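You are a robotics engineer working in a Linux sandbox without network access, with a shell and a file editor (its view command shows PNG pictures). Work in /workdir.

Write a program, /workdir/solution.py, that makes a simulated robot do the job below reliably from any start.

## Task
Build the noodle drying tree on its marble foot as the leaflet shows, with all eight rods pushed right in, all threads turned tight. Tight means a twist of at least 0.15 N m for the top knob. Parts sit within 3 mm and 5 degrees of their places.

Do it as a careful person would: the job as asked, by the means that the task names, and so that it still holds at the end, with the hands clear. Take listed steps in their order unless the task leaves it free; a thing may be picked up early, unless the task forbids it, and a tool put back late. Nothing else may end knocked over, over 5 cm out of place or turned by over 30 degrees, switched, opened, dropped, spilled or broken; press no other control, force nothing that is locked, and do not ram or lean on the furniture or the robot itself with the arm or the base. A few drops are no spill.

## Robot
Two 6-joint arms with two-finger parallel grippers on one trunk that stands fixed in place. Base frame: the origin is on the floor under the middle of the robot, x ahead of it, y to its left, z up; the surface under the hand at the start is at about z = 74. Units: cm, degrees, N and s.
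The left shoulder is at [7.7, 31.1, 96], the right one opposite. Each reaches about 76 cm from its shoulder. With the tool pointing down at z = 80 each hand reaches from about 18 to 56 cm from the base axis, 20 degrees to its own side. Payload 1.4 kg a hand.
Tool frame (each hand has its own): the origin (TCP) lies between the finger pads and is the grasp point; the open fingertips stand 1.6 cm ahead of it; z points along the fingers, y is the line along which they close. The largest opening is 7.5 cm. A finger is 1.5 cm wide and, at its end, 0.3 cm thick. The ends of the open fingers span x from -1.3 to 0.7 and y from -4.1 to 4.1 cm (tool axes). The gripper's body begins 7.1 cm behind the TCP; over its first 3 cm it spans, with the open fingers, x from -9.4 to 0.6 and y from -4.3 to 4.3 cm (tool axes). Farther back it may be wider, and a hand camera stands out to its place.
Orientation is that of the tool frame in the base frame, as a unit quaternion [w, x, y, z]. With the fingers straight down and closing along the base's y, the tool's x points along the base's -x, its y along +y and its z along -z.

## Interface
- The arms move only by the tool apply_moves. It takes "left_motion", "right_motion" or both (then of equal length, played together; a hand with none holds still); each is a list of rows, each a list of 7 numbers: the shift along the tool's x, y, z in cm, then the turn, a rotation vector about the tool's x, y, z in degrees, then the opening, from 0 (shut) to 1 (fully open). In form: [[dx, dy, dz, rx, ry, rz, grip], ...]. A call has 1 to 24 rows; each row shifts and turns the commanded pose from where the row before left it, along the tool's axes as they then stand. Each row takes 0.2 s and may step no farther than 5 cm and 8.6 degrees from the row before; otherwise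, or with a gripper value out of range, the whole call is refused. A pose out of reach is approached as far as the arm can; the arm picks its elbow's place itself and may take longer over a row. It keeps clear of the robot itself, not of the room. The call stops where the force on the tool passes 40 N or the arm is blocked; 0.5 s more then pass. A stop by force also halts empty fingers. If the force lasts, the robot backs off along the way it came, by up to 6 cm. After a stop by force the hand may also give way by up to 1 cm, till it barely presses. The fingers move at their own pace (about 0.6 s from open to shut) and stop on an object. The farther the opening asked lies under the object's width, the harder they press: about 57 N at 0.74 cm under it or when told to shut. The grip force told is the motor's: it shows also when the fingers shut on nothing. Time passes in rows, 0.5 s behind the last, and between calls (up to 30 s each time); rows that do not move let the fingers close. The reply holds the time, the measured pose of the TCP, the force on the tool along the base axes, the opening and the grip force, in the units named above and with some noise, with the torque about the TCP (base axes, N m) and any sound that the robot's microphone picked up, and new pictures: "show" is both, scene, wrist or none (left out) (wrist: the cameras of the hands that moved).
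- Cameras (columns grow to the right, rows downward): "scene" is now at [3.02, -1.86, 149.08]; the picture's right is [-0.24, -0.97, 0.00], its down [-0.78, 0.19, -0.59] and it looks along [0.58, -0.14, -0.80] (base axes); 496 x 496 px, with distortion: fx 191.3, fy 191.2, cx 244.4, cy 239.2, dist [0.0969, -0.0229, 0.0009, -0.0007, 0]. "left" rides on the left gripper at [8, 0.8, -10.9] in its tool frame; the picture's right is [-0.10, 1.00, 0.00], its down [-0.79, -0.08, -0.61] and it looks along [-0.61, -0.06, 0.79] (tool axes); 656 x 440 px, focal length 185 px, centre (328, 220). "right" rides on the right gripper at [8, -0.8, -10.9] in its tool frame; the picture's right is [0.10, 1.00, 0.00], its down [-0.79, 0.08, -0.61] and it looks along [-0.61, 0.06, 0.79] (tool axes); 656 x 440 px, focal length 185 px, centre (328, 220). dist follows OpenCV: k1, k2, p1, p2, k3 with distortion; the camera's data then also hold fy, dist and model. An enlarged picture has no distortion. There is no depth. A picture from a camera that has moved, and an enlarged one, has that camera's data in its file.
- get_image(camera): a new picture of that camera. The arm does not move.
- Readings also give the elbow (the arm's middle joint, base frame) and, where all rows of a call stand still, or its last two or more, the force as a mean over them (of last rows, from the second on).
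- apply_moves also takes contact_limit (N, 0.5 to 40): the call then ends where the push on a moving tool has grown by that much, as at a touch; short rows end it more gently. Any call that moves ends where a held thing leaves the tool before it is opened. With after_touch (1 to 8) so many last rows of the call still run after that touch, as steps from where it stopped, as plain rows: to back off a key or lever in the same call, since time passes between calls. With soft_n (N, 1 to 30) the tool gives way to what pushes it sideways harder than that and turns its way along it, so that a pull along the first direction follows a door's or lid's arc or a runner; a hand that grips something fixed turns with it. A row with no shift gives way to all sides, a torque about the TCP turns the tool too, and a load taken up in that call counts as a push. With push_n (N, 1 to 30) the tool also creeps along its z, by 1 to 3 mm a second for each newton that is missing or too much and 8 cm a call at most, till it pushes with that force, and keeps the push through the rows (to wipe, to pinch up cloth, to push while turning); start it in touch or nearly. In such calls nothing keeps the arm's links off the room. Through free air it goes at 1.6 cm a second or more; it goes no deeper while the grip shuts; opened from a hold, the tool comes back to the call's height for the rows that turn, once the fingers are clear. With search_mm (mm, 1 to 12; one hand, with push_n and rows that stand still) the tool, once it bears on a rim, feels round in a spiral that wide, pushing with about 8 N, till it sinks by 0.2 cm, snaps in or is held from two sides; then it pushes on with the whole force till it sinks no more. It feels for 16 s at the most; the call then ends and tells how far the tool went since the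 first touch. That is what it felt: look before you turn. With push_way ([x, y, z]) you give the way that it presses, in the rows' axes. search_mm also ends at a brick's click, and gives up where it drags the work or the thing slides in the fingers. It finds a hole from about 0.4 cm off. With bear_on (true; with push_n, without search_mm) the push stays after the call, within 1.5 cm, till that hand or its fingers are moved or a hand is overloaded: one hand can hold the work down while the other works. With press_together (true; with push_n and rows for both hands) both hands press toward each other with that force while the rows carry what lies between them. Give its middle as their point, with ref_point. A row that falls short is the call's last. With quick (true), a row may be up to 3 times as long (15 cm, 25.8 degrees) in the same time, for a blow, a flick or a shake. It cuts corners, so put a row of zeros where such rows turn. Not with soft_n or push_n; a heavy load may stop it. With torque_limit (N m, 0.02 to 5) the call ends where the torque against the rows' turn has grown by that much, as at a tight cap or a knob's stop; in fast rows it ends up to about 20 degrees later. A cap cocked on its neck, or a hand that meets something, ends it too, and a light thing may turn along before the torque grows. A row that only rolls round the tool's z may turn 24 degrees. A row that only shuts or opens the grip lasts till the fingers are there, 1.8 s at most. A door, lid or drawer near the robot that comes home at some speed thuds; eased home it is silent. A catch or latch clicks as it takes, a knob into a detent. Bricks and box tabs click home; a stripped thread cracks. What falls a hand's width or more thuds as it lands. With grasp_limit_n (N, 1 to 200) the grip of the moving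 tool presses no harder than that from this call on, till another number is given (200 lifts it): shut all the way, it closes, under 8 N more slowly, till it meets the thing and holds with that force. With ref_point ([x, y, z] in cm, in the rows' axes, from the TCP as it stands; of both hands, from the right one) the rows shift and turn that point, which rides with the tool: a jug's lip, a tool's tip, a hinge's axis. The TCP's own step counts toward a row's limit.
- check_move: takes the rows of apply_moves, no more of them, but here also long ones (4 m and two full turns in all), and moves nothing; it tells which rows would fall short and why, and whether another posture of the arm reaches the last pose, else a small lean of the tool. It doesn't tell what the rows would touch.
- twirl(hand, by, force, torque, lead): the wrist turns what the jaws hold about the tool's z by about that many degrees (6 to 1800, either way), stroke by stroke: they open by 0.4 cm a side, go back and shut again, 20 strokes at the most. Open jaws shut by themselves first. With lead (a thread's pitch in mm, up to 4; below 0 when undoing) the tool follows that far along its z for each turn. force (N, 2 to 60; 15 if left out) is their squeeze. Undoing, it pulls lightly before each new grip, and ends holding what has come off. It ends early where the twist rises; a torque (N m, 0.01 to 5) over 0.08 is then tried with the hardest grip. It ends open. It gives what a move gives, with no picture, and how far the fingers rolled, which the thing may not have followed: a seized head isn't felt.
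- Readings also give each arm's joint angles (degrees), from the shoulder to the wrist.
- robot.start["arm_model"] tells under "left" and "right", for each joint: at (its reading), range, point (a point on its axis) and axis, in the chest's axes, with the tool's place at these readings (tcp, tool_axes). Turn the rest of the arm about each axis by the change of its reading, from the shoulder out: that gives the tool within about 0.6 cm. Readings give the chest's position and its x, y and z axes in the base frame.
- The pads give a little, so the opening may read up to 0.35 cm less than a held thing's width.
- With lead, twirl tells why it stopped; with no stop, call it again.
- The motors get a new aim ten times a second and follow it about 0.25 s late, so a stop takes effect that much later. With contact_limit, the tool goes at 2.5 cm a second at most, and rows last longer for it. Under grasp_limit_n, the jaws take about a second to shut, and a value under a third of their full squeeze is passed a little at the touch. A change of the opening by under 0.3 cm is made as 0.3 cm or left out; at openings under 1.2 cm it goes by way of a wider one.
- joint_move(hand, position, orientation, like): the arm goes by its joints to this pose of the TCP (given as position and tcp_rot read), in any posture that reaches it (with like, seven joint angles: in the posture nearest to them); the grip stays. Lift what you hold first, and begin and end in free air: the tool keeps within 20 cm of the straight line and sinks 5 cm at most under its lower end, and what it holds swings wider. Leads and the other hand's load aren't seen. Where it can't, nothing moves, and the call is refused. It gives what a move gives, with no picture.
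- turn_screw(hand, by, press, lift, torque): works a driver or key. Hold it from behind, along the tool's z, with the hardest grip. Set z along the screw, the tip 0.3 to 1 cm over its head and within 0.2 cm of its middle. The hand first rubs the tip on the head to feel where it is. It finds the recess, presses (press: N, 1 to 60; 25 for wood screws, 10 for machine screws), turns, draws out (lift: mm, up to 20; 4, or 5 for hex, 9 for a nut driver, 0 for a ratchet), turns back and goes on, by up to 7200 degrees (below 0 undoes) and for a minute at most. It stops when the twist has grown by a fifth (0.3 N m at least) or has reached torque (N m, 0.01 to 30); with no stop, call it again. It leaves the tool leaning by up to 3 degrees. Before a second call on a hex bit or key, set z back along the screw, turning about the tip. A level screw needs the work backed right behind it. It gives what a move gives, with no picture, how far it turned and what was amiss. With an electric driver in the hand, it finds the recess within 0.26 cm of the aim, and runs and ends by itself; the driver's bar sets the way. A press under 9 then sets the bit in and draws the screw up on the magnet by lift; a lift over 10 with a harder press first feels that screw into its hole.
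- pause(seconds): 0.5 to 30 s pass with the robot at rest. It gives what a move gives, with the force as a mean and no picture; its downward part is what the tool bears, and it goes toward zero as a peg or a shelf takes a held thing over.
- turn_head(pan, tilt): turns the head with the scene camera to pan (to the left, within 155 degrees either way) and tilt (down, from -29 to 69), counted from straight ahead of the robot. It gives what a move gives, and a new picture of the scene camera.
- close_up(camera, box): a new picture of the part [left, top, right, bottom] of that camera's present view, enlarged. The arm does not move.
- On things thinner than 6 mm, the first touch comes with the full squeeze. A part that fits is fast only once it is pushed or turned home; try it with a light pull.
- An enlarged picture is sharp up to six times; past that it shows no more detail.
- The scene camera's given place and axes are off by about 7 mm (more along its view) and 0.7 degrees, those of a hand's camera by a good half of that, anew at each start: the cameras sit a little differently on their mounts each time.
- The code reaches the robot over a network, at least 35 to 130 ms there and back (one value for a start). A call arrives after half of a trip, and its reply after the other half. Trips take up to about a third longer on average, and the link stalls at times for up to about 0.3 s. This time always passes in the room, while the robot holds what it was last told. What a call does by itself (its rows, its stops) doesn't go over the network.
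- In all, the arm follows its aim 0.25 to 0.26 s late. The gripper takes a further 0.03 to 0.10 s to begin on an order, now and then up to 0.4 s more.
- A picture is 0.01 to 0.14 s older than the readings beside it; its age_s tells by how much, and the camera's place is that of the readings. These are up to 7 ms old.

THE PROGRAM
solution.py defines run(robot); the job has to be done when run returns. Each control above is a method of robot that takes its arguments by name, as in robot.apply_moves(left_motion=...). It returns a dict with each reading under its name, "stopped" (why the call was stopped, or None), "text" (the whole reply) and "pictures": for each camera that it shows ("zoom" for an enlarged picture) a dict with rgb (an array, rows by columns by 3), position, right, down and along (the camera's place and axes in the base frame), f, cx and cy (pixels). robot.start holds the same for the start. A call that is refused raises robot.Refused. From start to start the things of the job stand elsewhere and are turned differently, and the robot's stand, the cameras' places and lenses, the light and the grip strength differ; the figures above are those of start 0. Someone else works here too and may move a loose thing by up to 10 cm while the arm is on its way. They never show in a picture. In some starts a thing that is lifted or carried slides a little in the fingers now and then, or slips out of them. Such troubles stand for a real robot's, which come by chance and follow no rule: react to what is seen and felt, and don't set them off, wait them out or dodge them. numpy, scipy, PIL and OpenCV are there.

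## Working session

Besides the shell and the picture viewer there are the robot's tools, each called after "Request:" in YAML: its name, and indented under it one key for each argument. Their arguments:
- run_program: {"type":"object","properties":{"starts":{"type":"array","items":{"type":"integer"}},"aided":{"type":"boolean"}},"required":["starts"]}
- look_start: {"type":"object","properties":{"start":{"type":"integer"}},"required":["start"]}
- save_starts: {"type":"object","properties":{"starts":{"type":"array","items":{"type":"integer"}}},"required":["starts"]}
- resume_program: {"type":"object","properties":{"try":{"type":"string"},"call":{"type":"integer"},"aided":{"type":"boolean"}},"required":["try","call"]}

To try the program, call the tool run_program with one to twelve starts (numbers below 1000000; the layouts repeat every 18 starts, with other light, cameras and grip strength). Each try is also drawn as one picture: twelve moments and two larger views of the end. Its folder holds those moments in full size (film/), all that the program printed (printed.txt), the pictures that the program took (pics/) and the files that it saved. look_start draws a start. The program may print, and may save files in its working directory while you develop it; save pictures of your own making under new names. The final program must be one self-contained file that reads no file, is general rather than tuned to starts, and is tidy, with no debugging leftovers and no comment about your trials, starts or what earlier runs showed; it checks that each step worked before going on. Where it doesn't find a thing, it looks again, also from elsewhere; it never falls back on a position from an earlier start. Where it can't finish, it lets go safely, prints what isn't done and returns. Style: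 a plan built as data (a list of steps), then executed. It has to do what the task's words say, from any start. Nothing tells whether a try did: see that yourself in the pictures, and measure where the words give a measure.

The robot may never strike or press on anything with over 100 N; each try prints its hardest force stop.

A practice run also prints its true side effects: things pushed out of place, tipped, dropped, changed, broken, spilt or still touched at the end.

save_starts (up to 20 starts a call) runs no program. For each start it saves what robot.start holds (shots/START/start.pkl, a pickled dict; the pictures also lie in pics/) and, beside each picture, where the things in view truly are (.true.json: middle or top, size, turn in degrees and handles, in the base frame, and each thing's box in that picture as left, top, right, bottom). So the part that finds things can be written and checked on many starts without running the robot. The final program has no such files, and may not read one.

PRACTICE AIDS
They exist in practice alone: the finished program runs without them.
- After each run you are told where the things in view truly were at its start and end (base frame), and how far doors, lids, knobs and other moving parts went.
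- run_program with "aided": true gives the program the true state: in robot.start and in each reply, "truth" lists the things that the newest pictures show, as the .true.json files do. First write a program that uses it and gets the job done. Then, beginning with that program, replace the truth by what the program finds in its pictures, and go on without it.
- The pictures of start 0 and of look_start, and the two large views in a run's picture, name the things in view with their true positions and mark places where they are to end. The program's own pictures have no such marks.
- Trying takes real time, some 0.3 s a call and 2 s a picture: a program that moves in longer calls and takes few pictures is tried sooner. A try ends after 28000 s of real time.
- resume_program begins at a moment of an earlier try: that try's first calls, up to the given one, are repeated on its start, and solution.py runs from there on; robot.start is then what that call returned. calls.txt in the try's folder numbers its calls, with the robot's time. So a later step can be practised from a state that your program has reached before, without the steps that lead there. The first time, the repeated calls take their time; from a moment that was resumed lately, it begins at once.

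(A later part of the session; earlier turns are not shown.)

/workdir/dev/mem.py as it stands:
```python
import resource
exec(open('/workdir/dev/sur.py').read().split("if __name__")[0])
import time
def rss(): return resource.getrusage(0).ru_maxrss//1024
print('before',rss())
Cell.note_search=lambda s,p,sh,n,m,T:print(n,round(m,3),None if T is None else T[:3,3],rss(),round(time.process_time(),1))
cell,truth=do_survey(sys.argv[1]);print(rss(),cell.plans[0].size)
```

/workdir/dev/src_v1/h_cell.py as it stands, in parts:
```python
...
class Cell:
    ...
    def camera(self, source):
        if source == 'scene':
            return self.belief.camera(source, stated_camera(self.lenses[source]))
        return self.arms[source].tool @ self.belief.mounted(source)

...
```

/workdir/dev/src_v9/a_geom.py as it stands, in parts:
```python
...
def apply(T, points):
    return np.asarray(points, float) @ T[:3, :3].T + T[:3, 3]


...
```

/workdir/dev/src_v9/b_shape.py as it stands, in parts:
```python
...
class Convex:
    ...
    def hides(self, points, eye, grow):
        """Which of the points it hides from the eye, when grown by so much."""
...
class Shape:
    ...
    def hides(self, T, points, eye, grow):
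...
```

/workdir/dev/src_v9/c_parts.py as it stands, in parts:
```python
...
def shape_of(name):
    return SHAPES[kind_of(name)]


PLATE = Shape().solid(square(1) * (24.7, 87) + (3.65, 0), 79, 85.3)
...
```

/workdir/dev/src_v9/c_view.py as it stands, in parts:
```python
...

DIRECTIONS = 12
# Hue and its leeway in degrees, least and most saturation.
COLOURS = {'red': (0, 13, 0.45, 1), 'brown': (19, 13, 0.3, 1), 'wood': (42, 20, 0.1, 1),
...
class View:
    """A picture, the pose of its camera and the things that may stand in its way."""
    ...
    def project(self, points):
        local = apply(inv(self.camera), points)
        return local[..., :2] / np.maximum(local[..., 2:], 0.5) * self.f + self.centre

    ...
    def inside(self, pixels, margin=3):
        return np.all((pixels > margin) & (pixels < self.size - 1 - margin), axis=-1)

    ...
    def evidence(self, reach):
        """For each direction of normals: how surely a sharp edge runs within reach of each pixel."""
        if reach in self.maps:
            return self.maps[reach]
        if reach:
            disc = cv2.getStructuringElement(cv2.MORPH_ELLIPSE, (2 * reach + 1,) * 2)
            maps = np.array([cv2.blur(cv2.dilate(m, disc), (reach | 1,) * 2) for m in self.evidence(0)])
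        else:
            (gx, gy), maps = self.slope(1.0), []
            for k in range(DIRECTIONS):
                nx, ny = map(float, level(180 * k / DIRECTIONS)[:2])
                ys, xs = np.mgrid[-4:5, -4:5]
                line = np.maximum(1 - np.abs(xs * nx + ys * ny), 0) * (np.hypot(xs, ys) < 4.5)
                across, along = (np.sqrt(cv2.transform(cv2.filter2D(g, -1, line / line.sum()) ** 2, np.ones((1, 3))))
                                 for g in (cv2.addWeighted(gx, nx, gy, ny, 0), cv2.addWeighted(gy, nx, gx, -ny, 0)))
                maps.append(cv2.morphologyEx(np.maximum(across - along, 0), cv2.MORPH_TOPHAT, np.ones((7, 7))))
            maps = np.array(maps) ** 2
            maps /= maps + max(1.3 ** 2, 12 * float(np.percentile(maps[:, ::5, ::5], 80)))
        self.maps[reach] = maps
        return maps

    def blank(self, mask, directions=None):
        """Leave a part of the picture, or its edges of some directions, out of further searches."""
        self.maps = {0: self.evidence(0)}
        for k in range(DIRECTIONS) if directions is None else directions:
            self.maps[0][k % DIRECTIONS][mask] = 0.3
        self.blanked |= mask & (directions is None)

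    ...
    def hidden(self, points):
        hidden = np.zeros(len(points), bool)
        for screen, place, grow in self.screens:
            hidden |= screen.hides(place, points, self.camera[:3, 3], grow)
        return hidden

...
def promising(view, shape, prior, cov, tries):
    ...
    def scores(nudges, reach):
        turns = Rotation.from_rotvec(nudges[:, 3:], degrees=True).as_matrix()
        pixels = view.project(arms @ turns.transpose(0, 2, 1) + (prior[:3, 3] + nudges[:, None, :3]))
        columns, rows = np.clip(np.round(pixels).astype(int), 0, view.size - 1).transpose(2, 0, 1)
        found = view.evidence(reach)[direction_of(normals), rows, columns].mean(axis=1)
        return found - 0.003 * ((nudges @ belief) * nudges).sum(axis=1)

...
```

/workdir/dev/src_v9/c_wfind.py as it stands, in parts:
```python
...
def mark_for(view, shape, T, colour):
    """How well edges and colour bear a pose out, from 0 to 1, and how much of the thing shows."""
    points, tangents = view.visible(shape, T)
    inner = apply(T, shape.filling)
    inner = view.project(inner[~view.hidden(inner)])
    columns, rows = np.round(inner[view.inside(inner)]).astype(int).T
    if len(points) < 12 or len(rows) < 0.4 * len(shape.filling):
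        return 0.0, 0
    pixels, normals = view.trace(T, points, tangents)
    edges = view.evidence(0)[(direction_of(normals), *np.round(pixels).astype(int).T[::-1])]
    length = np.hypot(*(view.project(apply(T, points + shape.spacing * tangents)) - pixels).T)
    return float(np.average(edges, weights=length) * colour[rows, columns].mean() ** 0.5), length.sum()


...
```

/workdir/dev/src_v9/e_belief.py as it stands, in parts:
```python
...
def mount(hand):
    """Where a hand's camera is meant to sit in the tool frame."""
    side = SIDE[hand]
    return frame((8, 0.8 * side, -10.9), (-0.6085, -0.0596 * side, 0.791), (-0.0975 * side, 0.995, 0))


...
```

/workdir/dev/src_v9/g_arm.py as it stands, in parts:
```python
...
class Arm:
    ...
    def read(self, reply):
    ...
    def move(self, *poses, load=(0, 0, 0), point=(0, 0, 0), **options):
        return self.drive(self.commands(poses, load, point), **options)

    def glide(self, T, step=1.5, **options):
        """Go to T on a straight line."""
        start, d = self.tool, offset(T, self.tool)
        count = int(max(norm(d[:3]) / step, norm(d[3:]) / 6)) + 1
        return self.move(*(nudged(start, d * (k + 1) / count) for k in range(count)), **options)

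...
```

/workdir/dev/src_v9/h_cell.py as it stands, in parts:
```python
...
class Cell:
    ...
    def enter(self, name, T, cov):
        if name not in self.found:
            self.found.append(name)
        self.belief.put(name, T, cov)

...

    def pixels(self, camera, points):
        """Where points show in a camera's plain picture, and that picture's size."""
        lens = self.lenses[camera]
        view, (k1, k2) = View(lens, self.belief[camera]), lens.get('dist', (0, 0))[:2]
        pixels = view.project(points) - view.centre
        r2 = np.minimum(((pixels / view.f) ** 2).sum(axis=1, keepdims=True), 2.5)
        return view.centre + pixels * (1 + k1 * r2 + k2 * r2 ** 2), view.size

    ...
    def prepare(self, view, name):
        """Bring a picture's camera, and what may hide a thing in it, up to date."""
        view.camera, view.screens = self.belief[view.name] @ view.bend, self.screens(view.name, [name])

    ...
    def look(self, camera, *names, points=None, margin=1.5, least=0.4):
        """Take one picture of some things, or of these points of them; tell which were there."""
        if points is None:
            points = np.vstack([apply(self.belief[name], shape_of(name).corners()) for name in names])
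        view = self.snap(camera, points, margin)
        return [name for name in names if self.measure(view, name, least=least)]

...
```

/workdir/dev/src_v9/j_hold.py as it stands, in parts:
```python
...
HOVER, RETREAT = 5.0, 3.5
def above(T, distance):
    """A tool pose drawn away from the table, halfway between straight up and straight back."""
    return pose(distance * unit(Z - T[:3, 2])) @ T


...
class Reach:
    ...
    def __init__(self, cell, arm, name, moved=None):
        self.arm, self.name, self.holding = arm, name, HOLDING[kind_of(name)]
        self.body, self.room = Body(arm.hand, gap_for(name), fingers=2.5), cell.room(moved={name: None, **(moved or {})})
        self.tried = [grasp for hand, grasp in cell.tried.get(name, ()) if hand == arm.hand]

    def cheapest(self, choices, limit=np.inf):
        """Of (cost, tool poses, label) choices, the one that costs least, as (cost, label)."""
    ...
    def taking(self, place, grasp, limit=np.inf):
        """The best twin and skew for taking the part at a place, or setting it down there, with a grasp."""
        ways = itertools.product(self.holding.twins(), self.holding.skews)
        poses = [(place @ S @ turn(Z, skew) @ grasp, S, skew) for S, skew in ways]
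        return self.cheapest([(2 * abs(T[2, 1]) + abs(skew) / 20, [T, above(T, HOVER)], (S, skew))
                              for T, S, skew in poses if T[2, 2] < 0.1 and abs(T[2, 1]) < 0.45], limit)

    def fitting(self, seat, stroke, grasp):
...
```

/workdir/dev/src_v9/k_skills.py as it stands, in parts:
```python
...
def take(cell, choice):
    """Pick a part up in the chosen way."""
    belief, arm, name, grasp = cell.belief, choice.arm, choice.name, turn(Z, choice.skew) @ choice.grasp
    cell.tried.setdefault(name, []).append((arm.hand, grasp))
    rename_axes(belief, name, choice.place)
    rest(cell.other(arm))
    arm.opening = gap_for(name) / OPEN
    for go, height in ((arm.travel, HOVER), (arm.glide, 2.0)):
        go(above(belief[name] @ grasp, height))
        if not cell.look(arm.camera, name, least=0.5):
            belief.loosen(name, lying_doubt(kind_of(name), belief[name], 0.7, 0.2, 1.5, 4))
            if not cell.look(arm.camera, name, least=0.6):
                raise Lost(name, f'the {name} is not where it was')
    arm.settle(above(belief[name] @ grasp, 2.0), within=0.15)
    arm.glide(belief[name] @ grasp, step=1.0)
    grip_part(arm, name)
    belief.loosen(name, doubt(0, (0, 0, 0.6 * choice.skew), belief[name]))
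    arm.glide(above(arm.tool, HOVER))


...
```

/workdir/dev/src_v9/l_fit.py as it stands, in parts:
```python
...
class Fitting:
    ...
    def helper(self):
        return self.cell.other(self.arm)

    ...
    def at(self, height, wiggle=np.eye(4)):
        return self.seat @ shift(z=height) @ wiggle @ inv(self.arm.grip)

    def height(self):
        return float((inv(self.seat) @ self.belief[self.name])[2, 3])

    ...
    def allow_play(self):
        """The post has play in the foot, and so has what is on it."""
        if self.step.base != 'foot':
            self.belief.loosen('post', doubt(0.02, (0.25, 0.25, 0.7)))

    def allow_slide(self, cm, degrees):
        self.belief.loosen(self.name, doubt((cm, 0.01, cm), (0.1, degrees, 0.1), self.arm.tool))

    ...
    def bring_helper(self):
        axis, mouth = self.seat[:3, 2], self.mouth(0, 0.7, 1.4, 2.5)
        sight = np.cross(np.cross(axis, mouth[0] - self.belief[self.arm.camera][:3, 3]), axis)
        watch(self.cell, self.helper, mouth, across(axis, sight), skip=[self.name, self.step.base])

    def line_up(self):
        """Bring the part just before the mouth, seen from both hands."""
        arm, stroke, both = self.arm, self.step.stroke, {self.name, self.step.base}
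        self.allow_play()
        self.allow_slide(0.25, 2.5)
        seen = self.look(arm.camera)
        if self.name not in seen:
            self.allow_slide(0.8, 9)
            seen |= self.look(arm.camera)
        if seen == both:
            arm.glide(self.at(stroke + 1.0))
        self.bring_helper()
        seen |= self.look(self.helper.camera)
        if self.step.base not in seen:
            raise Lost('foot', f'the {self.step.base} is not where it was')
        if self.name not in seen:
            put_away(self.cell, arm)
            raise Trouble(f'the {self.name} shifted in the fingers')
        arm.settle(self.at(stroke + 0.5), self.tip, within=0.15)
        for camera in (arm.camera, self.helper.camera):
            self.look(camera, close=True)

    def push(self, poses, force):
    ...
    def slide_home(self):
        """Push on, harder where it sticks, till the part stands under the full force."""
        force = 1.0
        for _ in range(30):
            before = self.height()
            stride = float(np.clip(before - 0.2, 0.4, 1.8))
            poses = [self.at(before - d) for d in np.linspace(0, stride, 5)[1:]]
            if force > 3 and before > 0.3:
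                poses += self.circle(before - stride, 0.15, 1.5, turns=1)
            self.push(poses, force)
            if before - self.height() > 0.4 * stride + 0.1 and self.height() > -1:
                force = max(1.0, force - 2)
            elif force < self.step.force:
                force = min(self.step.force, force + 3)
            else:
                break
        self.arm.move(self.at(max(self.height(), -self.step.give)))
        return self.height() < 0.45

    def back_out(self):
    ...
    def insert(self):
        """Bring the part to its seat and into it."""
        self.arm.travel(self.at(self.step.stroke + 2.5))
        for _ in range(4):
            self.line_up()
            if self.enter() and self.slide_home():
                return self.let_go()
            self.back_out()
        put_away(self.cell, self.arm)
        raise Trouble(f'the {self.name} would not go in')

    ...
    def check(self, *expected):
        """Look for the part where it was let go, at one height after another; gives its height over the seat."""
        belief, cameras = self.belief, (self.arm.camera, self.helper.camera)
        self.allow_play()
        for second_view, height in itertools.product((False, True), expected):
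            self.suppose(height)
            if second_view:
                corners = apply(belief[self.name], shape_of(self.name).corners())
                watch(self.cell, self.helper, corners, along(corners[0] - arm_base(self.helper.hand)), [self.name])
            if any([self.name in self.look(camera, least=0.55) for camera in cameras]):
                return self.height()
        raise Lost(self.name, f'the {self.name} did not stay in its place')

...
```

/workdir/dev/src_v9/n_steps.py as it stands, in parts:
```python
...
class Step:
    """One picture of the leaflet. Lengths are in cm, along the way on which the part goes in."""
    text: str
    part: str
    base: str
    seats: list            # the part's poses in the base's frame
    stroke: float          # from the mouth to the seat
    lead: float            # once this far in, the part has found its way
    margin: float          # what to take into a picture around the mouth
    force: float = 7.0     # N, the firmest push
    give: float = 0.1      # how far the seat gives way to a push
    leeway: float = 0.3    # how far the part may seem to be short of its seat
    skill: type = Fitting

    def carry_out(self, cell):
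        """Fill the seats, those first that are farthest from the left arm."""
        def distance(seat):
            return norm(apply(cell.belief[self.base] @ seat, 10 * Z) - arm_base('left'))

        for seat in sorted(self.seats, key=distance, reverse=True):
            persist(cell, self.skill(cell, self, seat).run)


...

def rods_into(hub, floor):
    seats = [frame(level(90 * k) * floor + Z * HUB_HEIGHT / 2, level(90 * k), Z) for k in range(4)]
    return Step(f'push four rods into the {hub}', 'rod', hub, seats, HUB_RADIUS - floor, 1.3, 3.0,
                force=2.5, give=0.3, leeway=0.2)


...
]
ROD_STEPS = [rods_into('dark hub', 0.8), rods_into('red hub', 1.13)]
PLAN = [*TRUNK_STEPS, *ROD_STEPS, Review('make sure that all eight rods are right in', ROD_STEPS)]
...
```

```bash
cd /workdir; awk '/^TAKE.* rod 5 /{p=1} p{print} /Trouble: the rod 5/{if(p)exit}' runs/040_start44/dbg.txt | cut -c1-200
```

```text
TAKE c548 cpu140 rod 5 left cost 3.33 [-0.96  0.    4.2 ] skew 0 lean 130
  fit215 c553 left  rod 5 sup 0.83 n 188 d [ 0.05  0.02 -0.09 -0.92 -0.21 -0.51]
  fit216 c555 left  rod 5 sup 0.83 n 192 d [-0.01  0.    0.05  0.09  0.01 -0.14]
c558 t923 cpu141 taken left p [44.27 28.58 81.83] F [-0.2  0.3  0.3] gap 0.86 [ 0.03 -0.    0.    0.11  0.09 -0.09]
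  fit217 c560 left  red hub sup 0.76 n 115 d [-0.14 -0.13 -0.06  0.27  0.49 -0.8 ]
  fit218 c560 left  rod 5 sup 0.68 n 44 d [ 0.12  0.43  0.06 -1.64 -2.78  8.71]
  fit219 c563 right red hub sup 0.88 n 146 d [-0.09  0.01 -0.06  0.13  0.33  0.44]
  fit220 c563 right rod 5 sup 0.26 n 138 d [-0.06 -0.34 -0.1  -0.13 -0.18  0.67]
  fit221 c566 left  red hub sup 0.70 n 122 d [-0.02 -0.01  0.06 -0.24 -0.   -0.02]
  fit222 c566 left  rod 5 sup 0.06 n 32 d [-0.01 -0.03 -0.01  0.01  0.01  0.1 ]
  fit223 c567 right red hub sup 0.92 n 249 d [ 0.03  0.01  0.03  0.06  0.12 -0.08]
  fit224 c567 right rod 5 sup 0.39 n 46 d [-0.14 -0.37 -0.12 -0.18 -0.34  1.41]
c567 t936 cpu144 lined left p [54.71 -7.72 97.13] F [ 5.1 -1.4  0.3] gap 0.86 [ 0.1   0.06  2.38  0.07 -0.02 -0.05] doubt [0.25 0.24 0.07 0.36 0.37 1.  ]
c569 t941 cpu144  push 0.5 n9 left p [53.09 -6.65 97.44] F [ 5.3 -2.2  0.9] gap 0.86 [ 0.02 -0.15  0.44  0.99 -0.22  0.21]
c570 t942 cpu144  push 1.0 n4 left p [53.03 -6.6  97.51] F [ 6.5 -3.4  0.2] gap 0.86 [ 0.02 -0.19  0.36  1.32 -0.42  0.25]
c571 t944 cpu144  push 2.5 n4 left p [52.89 -6.52 97.5 ] F [ 3.6 -2.3  0.8] gap 0.86 [ 0.02 -0.2   0.2   1.19 -0.33  0.34]
  ! c573 None ['heard: thud']
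  fit225 c575 left  red hub sup 0.83 n 176 d [ 0.08  0.01 -0.17 -0.    0.27 -0.28]
  fit226 c575 left  rod 5 sup 0.15 n 60 d [-0.03  0.03 -0.06  1.75  2.66  0.77]
  fit227 c576 right red hub sup 0.92 n 146 d [ 0.01 -0.06  0.02  0.11 -0.1   0.22]
  fit228 c576 right rod 5 sup 0.13 n 126 d [-0.57  0.42  0.05 -1.41 -2.2   2.09]
  fit229 c577 left  red hub sup 0.87 n 155 d [-0.02 -0.01 -0.01 -0.01  0.07 -0.06]
  fit230 c577 left  rod 5 sup 0.12 n 70 d [ 0.02  0.03 -0.08  1.16  1.75  1.26]
  fit231 c578 right red hub sup 0.91 n 129 d [-0.01 -0.04  0.02  0.03 -0.09  0.05]
  fit232 c578 right rod 5 sup 0.14 n 127 d [-0.84  0.6   0.04 -1.29 -2.01  2.36]
  fit233 c580 left  red hub sup 0.86 n 162 d [-0.   -0.02  0.04  0.01  0.07 -0.01]
  fit234 c580 left  rod 5 sup 0.13 n 80 d [ 0.01  0.03 -0.07  1.05  1.59  0.97]
  fit235 c581 right red hub sup 0.89 n 148 d [-0.1  -0.06  0.07  0.02 -0.14  0.04]
  fit236 c581 right rod 5 sup 0.29 n 129 d [ 0.13 -0.08  0.09 -1.11 -1.78 -0.19]
  fit237 c582 left  red hub sup 0.87 n 154 d [-0.01 -0.02  0.02  0.01  0.05  0.01]
  fit238 c582 left  rod 5 sup 0.12 n 78 d [-0.08  0.08 -0.08  1.11  1.68  0.55]
  fit239 c583 right red hub sup 0.89 n 129 d [-0.08 -0.08  0.   -0.01 -0.13  0.02]
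  fit240 c583 right rod 5 sup 0.30 n 130 d [-0.11  0.08  0.09 -1.1  -1.77  0.26]
>> Trouble: the rod 5 did not stay in its place.
```

```bash
cd /workdir; awk '/Done: slide the dark hub/{p=1} p{print}' runs/040_start49/dbg.txt | cut -c1-200 | head -50
```

```text
>> Done: slide the dark hub onto the post.
== checkpoint spacer [0] call 198
  fit127 c201 right foot sup 0.74 n 91 d [ 0.05  0.1   0.05  0.21 -0.44  0.11]
  fit128 c201 right post board sup 0.58 n 47 d [-0.05 -0.02  0.04  0.    0.11  0.05]
 search129 c201 right spacer mark 0.92 [23.9  -5.96 76.11] tilt 0
  fit130 c201 right spacer sup 0.83 n 319 d [-0.    0.    0.02 -0.05  0.   -0.03]
TAKE c201 cpu119 spacer left cost 0.99 [-0.57  0.    2.82] skew 0 lean 35
  fit131 c205 left  spacer sup 0.11 n 225 d [-0.11 -0.09  0.45 -0.23  0.29  0.24]
  fit132 c206 left  spacer sup 0.10 n 225 d [-1.54 -2.04  0.53  0.22 -1.05 -7.28]
>> Trouble: the spacer is not where it was.
 search133 c228 scene spacer mark 0.95 [19.67  2.72 75.74] tilt 1
  fit134 c228 scene spacer sup 0.89 n 225 d [-0.01 -0.01  0.06  0.   -0.1   0.51]
== checkpoint spacer [0] call 228
  fit135 c231 left  foot sup 0.94 n 29 d [ 0.01 -0.08 -0.01 -0.09 -0.01 -0.22]
 search136 c231 left  spacer mark 0.87 [19.71  2.7  76.1 ] tilt 1
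  fit137 c231 left  spacer sup 0.82 n 348 d [ 0.   -0.    0.    0.01  0.03 -0.01]
TAKE c231 cpu136 spacer right cost 0.40 [0. 0. 3.] skew 0 lean 0
  fit138 c236 right spacer sup 0.35 n 74 d [ 0.36 -0.11  0.46  0.41  0.   -0.77]
  fit139 c237 right spacer sup 0.31 n 75 d [ 0.59  1.62  0.08  0.16  0.03 -1.39]
>> Trouble: the spacer is not where it was.
 search140 c259 scene spacer mark 0.95 [19.64  2.71 75.85] tilt 1
  fit141 c259 scene spacer sup 0.89 n 224 d [-0.01 -0.    0.07  0.03 -0.09 -0.05]
== checkpoint spacer [0] call 259
  fit142 c262 left  foot sup 0.92 n 29 d [-0.02 -0.09 -0.01 -0.1   0.01 -0.21]
 search143 c262 left  spacer mark 0.88 [19.69  2.72 76.04] tilt 1
  fit144 c262 left  spacer sup 0.83 n 348 d [ 0.   -0.    0.01  0.06  0.05  0.38]
TAKE c262 cpu154 spacer left cost 0.41 [0. 0. 3.] skew 0 lean 0
  fit145 c264 left  spacer sup 0.74 n 33 d [ 0.2   0.02  0.25  0.62 -0.01 -1.06]
  fit146 c266 left  spacer sup 0.00 n 0 d [0. 0. 0. 0. 0. 0.]
  fit147 c267 left  spacer sup 0.00 n 0 d [0. 0. 0. 0. 0. 0.]
>> Trouble: the spacer is not where it was.
 search148 c289 scene spacer mark 0.95 [19.63  2.7  75.85] tilt 1
  fit149 c289 scene spacer sup 0.89 n 223 d [-0.01 -0.    0.07  0.04 -0.08 -0.07]
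== checkpoint spacer [0] call 289
  fit150 c292 left  foot sup 0.91 n 30 d [-0.01 -0.04 -0.   -0.04  0.02 -0.19]
 search151 c292 left  spacer mark 0.87 [19.7   2.73 76.04] tilt 1
  fit152 c292 left  spacer sup 0.82 n 348 d [-0.   -0.    0.    0.    0.03  0.01]
TAKE c292 cpu170 spacer right cost 0.41 [0. 0. 3.] skew 0 lean 0
  fit153 c297 right spacer sup 0.43 n 55 d [ 0.23 -0.01  0.28  0.26 -0.   -0.48]
  fit154 c298 right spacer sup 0.34 n 70 d [ 0.47  1.72  0.02  0.19  0.04 -0.96]
>> Trouble: the spacer is not where it was.
 search155 c320 scene spacer mark 0.96 [19.63  2.7  75.85] tilt 1
  fit156 c320 scene spacer sup 0.89 n 223 d [-0.01 -0.    0.07  0.04 -0.08 -0.05]
== checkpoint spacer [0] call 320
  fit157 c323 left  foot sup 0.91 n 30 d [-0.01 -0.08 -0.01 -0.08  0.02 -0.2 ]
 search158 c323 left  spacer mark 0.88 [19.69  2.72 76.01] tilt 1
  fit159 c323 left  spacer sup 0.84 n 348 d [ 0.   -0.    0.01  0.01  0.07  0.14]
TAKE c323 cpu188 spacer left cost 0.41 [0. 0. 3.] skew 0 lean 0
  fit160 c325 left  spacer sup 0.74 n 33 d [ 0.19  0.02  0.25  0.63 -0.   -1.01]
  fit161 c327 left  spacer sup 0.00 n 0 d [0. 0. 0. 0. 0. 0.]
```

```bash
cd /workdir; python3 - <<'E'
import re
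def sub(f,a,b):
    s=open(f).read(); assert s.count(a)==1,(f,a,s.count(a)); open(f,'w').write(s.replace(a,b))
# memory
sub('src/c_view.py','''        """For each direction of normals: how surely a sharp edge runs within reach of each pixel."""''',
'''        """For each direction of normals: how surely, up to SURE, a sharp edge runs within reach of each pixel."""''')
sub('src/c_view.py','''                maps.append(cv2.morphologyEx(np.maximum(across - along, 0), cv2.MORPH_TOPHAT, np.ones((7, 7))))
            maps = np.array(maps) ** 2
            maps /= maps + max(1.3 ** 2, 12 * float(np.percentile(maps[:, ::5, ::5], 80)))
''','''                ridges = cv2.morphologyEx(np.maximum(across - along, 0), cv2.MORPH_TOPHAT, np.ones((7, 7)))
                maps.append(ridges ** 2)
            grain = max(1.3 ** 2, 12 * float(np.percentile([m[::5, ::5] for m in maps], 80)))
            maps = np.array([np.uint8(SURE * m / (m + grain) + 0.5) for m in maps])
''')
sub('src/c_view.py','DIRECTIONS = 12\n','DIRECTIONS, SURE = 12, 255\n')
sub('src/c_view.py','[mask] = 0.3\n','[mask] = round(0.3 * SURE)\n')
sub('src/c_view.py','rows, columns].mean(axis=1)\n','rows, columns].mean(axis=1) / SURE\n')
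sub('src/c_wfind.py','''*np.round(pixels).astype(int).T[::-1])]\n''','''*np.round(pixels).astype(int).T[::-1])] / SURE\n''')
# rods
sub('src/n_steps.py','''def rods_into(hub, floor):''','''def rods_into(hub, floor, lead):''')
sub('src/n_steps.py','HUB_RADIUS - floor, 1.3, 3.0,','HUB_RADIUS - floor, lead, 3.0,')
sub('src/n_steps.py',"rods_into('dark hub', 0.8), rods_into('red hub', 1.13)","rods_into('dark hub', 0.8, lead=1.3), rods_into('red hub', 1.13, lead=1.9)")
sub('src/n_steps.py',"    lead: float            # once this far in, the part has found its way\n","    lead: float            # once the hand has gone on this far, the part has found its way\n")
sub('src/l_fit.py','''    def line_up(self):
        """Bring the part just before the mouth, seen from both hands."""
        arm, stroke, both = self.arm, self.step.stroke, {self.name, self.step.base}
        self.allow_play()
        self.allow_slide(0.25, 2.5)
        seen = self.look(arm.camera)
        if self.name not in seen:
            self.allow_slide(0.8, 9)
            seen |= self.look(arm.camera)
        if seen == both:
            arm.glide(self.at(stroke + 1.0))
        self.bring_helper()
        seen |= self.look(self.helper.camera)
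''','''    def make_out(self, camera):
        """Look at the mouth and the part; where the part does not show, it may have slid in the fingers."""
        seen = self.look(camera, least=0.45)
        if self.name not in seen and self.cell.in_sight(camera, self.name):
            self.allow_slide(0.8, 9)
            seen |= self.look(camera, least=0.45)
        return seen

    def line_up(self):
        """Bring the part just before the mouth, seen from both hands; tell whether it shows there."""
        arm, stroke = self.arm, self.step.stroke
        self.allow_play()
        self.allow_slide(0.25, 2.5)
        seen = self.make_out(arm.camera)
        if seen == {self.name, self.step.base}:
            arm.glide(self.at(stroke + 1.0))
        self.bring_helper()
        seen |= self.make_out(self.helper.camera)
''')
sub('src/l_fit.py','''        for camera in (arm.camera, self.helper.camera):
            self.look(camera, close=True)
''','''        return any([self.name in self.look(camera, close=True) for camera in (arm.camera, self.helper.camera)])
''')
sub('src/l_fit.py','''            self.line_up()
            if self.enter() and self.slide_home():''','''            if self.line_up() and self.enter() and self.slide_home():''')
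sub('src/l_fit.py','''        return self.height() < 0.45
''','''        return self.height() < min(0.45, self.step.stroke - self.step.lead)
''')
sub('src/l_fit.py','''            if any([self.name in self.look(camera, least=0.55) for camera in cameras]):''','''            if any([self.name in self.look(camera, least=0.65) for camera in cameras]):''')
# sight
sub('src/h_cell.py','''    def pixels(self, camera, points):''','''    def in_sight(self, camera, name, share=0.2):
        """Whether, for all that is known, such a share of a thing shows to a camera."""
        view = View(self.lenses[camera], self.belief[camera], camera)
        self.prepare(view, name)
        points = apply(self.belief[name], shape_of(name).filling)
        return np.mean(view.inside(view.project(points)) & ~view.hidden(points)) > share

    def pixels(self, camera, points):''')
sub('src/k_skills.py','''        if not cell.look(arm.camera, name, least=0.5):
''','''        if cell.in_sight(arm.camera, name, 0.4) and not cell.look(arm.camera, name, least=0.5):
''')
sub('src/j_hold.py','''        return self.cheapest([(2 * abs(T[2, 1]) + abs(skew) / 20, [T, above(T, HOVER)], (S, skew))
                              for T, S, skew in poses if T[2, 2] < 0.1 and abs(T[2, 1]) < 0.45], limit)
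''','''        choices = [(2 * abs(T[2, 1]) + abs(skew) / 20 + 3 * self.is_blind(T), [T, above(T, HOVER)], (S, skew))
                   for T, S, skew in poses if T[2, 2] < 0.1 and abs(T[2, 1]) < 0.45]
        return self.cheapest(choices, limit)

    def is_blind(self, T):
        """Whether the robot's plate comes between the hand's camera and the grasp point on the way to T."""
        eye = apply(T, self.eye) + 2 * Z
        return eye[0] < PLATE.solids[0].high[0] and PLATE.solids[0].hides(T[None, :3, 3] - Z, eye, 0.5)[0]
''')
sub('src/j_hold.py','''        self.tried = [grasp for hand''','''        self.eye = mount(arm.hand)[:3, 3]
        self.tried = [grasp for hand''')
E
dev/mk.sh dev/e_common.py dev/e_dbg.py; cat dev/sur.py | head -40; OMP_NUM_THREADS=1 python3 dev/mem.py runs/040_start45
```

```text
"""offline: the survey of a run, with the present src"""
import sys,os,glob,pickle,json
import numpy as np
from PIL import Image
src=open('/workdir/dev/head.py').read()+''.join(open(f).read() for f in sorted(glob.glob('/workdir/src/*.py')))
exec(compile(src,'sol','exec'))
np.set_printoptions(precision=2,suppress=True,linewidth=200)
GAIN=np.ones(3)
def rd(f): return np.clip(np.array(Image.open(f).convert('RGB'))*GAIN,0,255).astype(np.uint8)
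def load_survey(run_dir):
    log=pickle.load(open(run_dir+'/log.pkl','rb'));start=log[0][2]
    for c,p in start['pictures'].items(): p['rgb']=rd(f'{run_dir}/pics/000_{c}.png')
    class R: pass
    R.start=start;cell=Cell(R);views=[]
    files=sorted(glob.glob(run_dir+'/pics/*_zoom.png'),key=lambda f:int(os.path.basename(f).split('_')[0]))
    for n,k,d in log[1:]:
        if n=='close_up' and k['camera']=='scene':
            views.append(View(dict(d['pictures']['zoom'],rgb=rd(files.pop(0))),cell.belief['scene camera'],'scene camera',cell.gains['scene camera']))
        elif views: break
        elif 'left_position' in d:
            for a in cell.arms.values(): a.read(d)
    return cell,views
def do_survey(run_dir,verbose=True):
    global scene_from_above
    cell,views=load_survey(run_dir);cell.plans=[]
    def sfa(c): c.plans.append(view_from_above(views,*REACHED));return c.plans[-1]
    scene_from_above=sfa
    k=int(run_dir.split('start')[-1])%18
    truth={t['name']:t for t in json.load(open(f'/workdir/shots/{k}/pics/000_scene.true.json'))['things']}
    survey(cell);return cell,truth
if __name__=='__main__':
    for d in sys.argv[1:]:
        marks={}
        Cell.note_search=lambda s,p,sh,n,m,T:marks.__setitem__(n,m)
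        cell,truth=do_survey(d)
        print(d,'furn',len(cell.furniture)-len(TRUNK),'rods',sum(map(cell.knows,RODS)),*(f"{n}:{marks.get(n,0):.2f}"+(str(np.round(apply(cell.belief[n],shape_of(n).middle)[:2]).astype(int)).replace(' ',',').replace(',,',',') if cell.knows(n) else '-') for n in STANDING+PARTS))
        cv2.imwrite('/tmp/plan.png',cell.plans[0].rgb[...,::-1])
before 95
foot 0.98 [48.25 -8.67 76.99] 299 3.0
post board 0.795 [ 44.77 -39.    75.09] 302 5.1
rod board 0.943 [43.96 19.43 74.6 ] 302 7.2
leaflet 0.847 [ 67.51 -45.43  74.25] 302 7.9
stick 0.719 [ 49.38 -30.46  75.91] 322 9.6
red hub 0.899 [ 42.73 -41.42  75.43] 322 10.8
dark hub 0.872 [ 39.09 -26.55  74.75] 322 12.9
knob 0.863 [ 46.56 -51.69  76.07] 322 14.6
post 0.724 [ 54.67 -25.95  76.05] 322 17.1
spacer 0.956 [ 26.96 -55.2   75.38] 322 22.7
322 [1608  792]
```

```bash
cd /workdir; python3 - <<'E'
def sub(f,a,b):
    s=open(f).read(); assert s.count(a)==1,(f,a,s.count(a)); open(f,'w').write(s.replace(a,b))
sub('src/l_fit.py','''        self.arm.move(self.at(max(self.height(), -self.step.give)))
        return self.height() < min(0.45, self.step.stroke - self.step.lead)
''','''        deepest = self.height()
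        self.arm.move(self.at(max(deepest, -self.step.give)))
        return deepest < min(0.45, self.step.stroke - self.step.lead)
''')
sub('src/k_skills.py','''        if cell.in_sight(arm.camera, name, 0.4) and not cell.look(arm.camera, name, least=0.5):
''','''        if not cell.look(arm.camera, name, least=0.5) and cell.in_sight(arm.camera, name, 0.4):
''')
E
dev/mk.sh dev/e_common.py dev/e_dbg.py; cat dev/mock.py | head -70; time OMP_NUM_THREADS=1 python3 dev/mock3.py runs/036_start24 60 | tail -5
```

```text
import sys,time,traceback,copy
exec(open('/workdir/dev/sv.py').read().split("if __name")[0].replace('def survey','def stored'))
plan_view=view_from_above
FRICTION[:]=0;STIFFNESS[:]=1e5;BASE_PLAY=0.0
class Mock:
    class Refused(Exception): pass
    def __init__(s,k):
        s.start=pickle.load(open(f'/workdir/shots/{k%18}/start.pkl','rb'));s.t=0;s.width={h:0 for h in SIDE};s.gap={h:7.5 for h in SIDE};s.T={};s.pics=0;s.n=0
        for h in SIDE:
            w,*xyz=s.start[h+'_tcp_rot'];s.T[h]=pose(s.start[h+'_position'],Rotation.from_quat([*xyz,w]).as_matrix())
    def reply(s):
        r={'stopped':None,'text':'','time':s.t};s.n+=1
        for h in SIDE:
            x,y,z,w=Rotation.from_matrix(s.T[h][:3,:3]).as_quat()
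            r.update({h+'_position':s.T[h][:3,3].copy(),h+'_tcp_rot':[w,x,y,z],h+'_finger_gap':s.gap[h],h+'_wrist_force':[0,0,0],h+'_ft_torque':[0,0,.4]})
        return r
    def apply_moves(s,**kw):
        worst=(-1,)
        for h in SIDE:
            rows=kw.get(h+'_motion',[])
            assert len(rows)<=24
            for row in rows:
                assert norm(row[:3])<=5 and norm(row[3:6])<=8.6,row
                s.T[h]=s.T[h]@pose(row[:3],rot(row[3:6]));s.t+=.2
                if row[6]*7.5>s.width[h]: s.width[h]=0
                s.gap[h]=max(row[6]*7.5,s.width[h])
                sl=slack(joints_for(h,s.T[h]))
                if sl<worst[0]: worst=(sl,h,joints_for(h,s.T[h]).round())
        if len(worst)>1: print('   !! slack',round(worst[0],1),*worst[1:],[f.name for f in traceback.extract_stack()][-8:-3])
        s.t+=.6;return s.reply()
    def pause(s,seconds): s.t+=seconds;return s.reply()
def _sfa(cell):
    for arm in cell.arms.values(): rest(arm)
    p=stored(K)[0];p.name='scene camera';p.bend=inv(cell.belief['scene camera'])@p.camera;return p
scene_from_above=_sfa
def _look(self,camera,*names,points=None,margin=1.5,least=0):
    self.robot.pics+=1
    if points is not None: self.pixels(camera,points)
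    for n in names:
        self.belief.relate(n,camera,self.belief[n],firmness(.05,.3))
    return list(names)
Cell.look=_look;Cell.calibrate_hand=lambda s,a:True
class V: pass
def _scan(cell,name,middle,radius):
    points = middle + grid((-radius, radius), (-radius, radius), [0])
    for arm in sorted(cell.arms.values(), key=lambda a: norm(arm_base(a.hand) - middle)):
        if not arm.held:
            rest(cell.other(arm))
            if watch(cell, arm, np.vstack([points, [middle] * 4]), along(-Z), skip=[name], stay=0):
                cell.robot.pics+=1;print('  inspect',name,arm.hand);return True
    print('  !! cannot inspect',name);return False
scan=_scan
_co=close_on
def close_on(arm,name,squeeze=200):
    arm.cell.robot.width[arm.hand]=HOLDING[kind_of(name)].width-.1;_co(arm,name,squeeze)
_take=take
def take(c,ch):
    print(f'TAKE t{c.robot.t:.0f} cpu{time.process_time():.0f}',ch.name,ch.arm.hand,f'cost {ch.cost:.2f}',ch.grasp[:3,3],'skew',ch.skew,'lean',round(angle(ch.grasp[:3,2],-Z)*np.sign(ch.grasp[0,2])),flush=True);_take(c,ch)
_sd=set_down
def set_down(c,ch): print('  SET DOWN',ch.name,ch.place[:3,3],ch.place[:3,2],ch.skew);_sd(c,ch)
def _sh(self):
    self.push([self.at(0)],1);return True
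Fitting.slide_home=_sh
_ls=longest_swing
_ue=usual_errors
def usual_errors(hand):
    m,C=_ue(hand)
    for i,v in zip((3,4,5),map(float,os.environ.get('ERR_'+hand[0].upper(),'0,0,0').split(','))): m=m+C[:,i]/C[i,i]*v
    return m,C
if __name__=='__main__':
TAKE t394 cpu46 rod 3 left cost 0.74 [-1.207  0.     7.824] skew 0 lean 75
TAKE t432 cpu51 rod 1 left cost 0.69 [-1.207  0.     7.824] skew 0 lean 75
TAKE t469 cpu55 rod 8 left cost 2.39 [1.083 0.    8.125] skew 0 lean -60
ALL DONE
time 565 pics 147 calls 267 cpu 65
real	1m11.596s
user	1m4.468s
sys	0m0.185s
```

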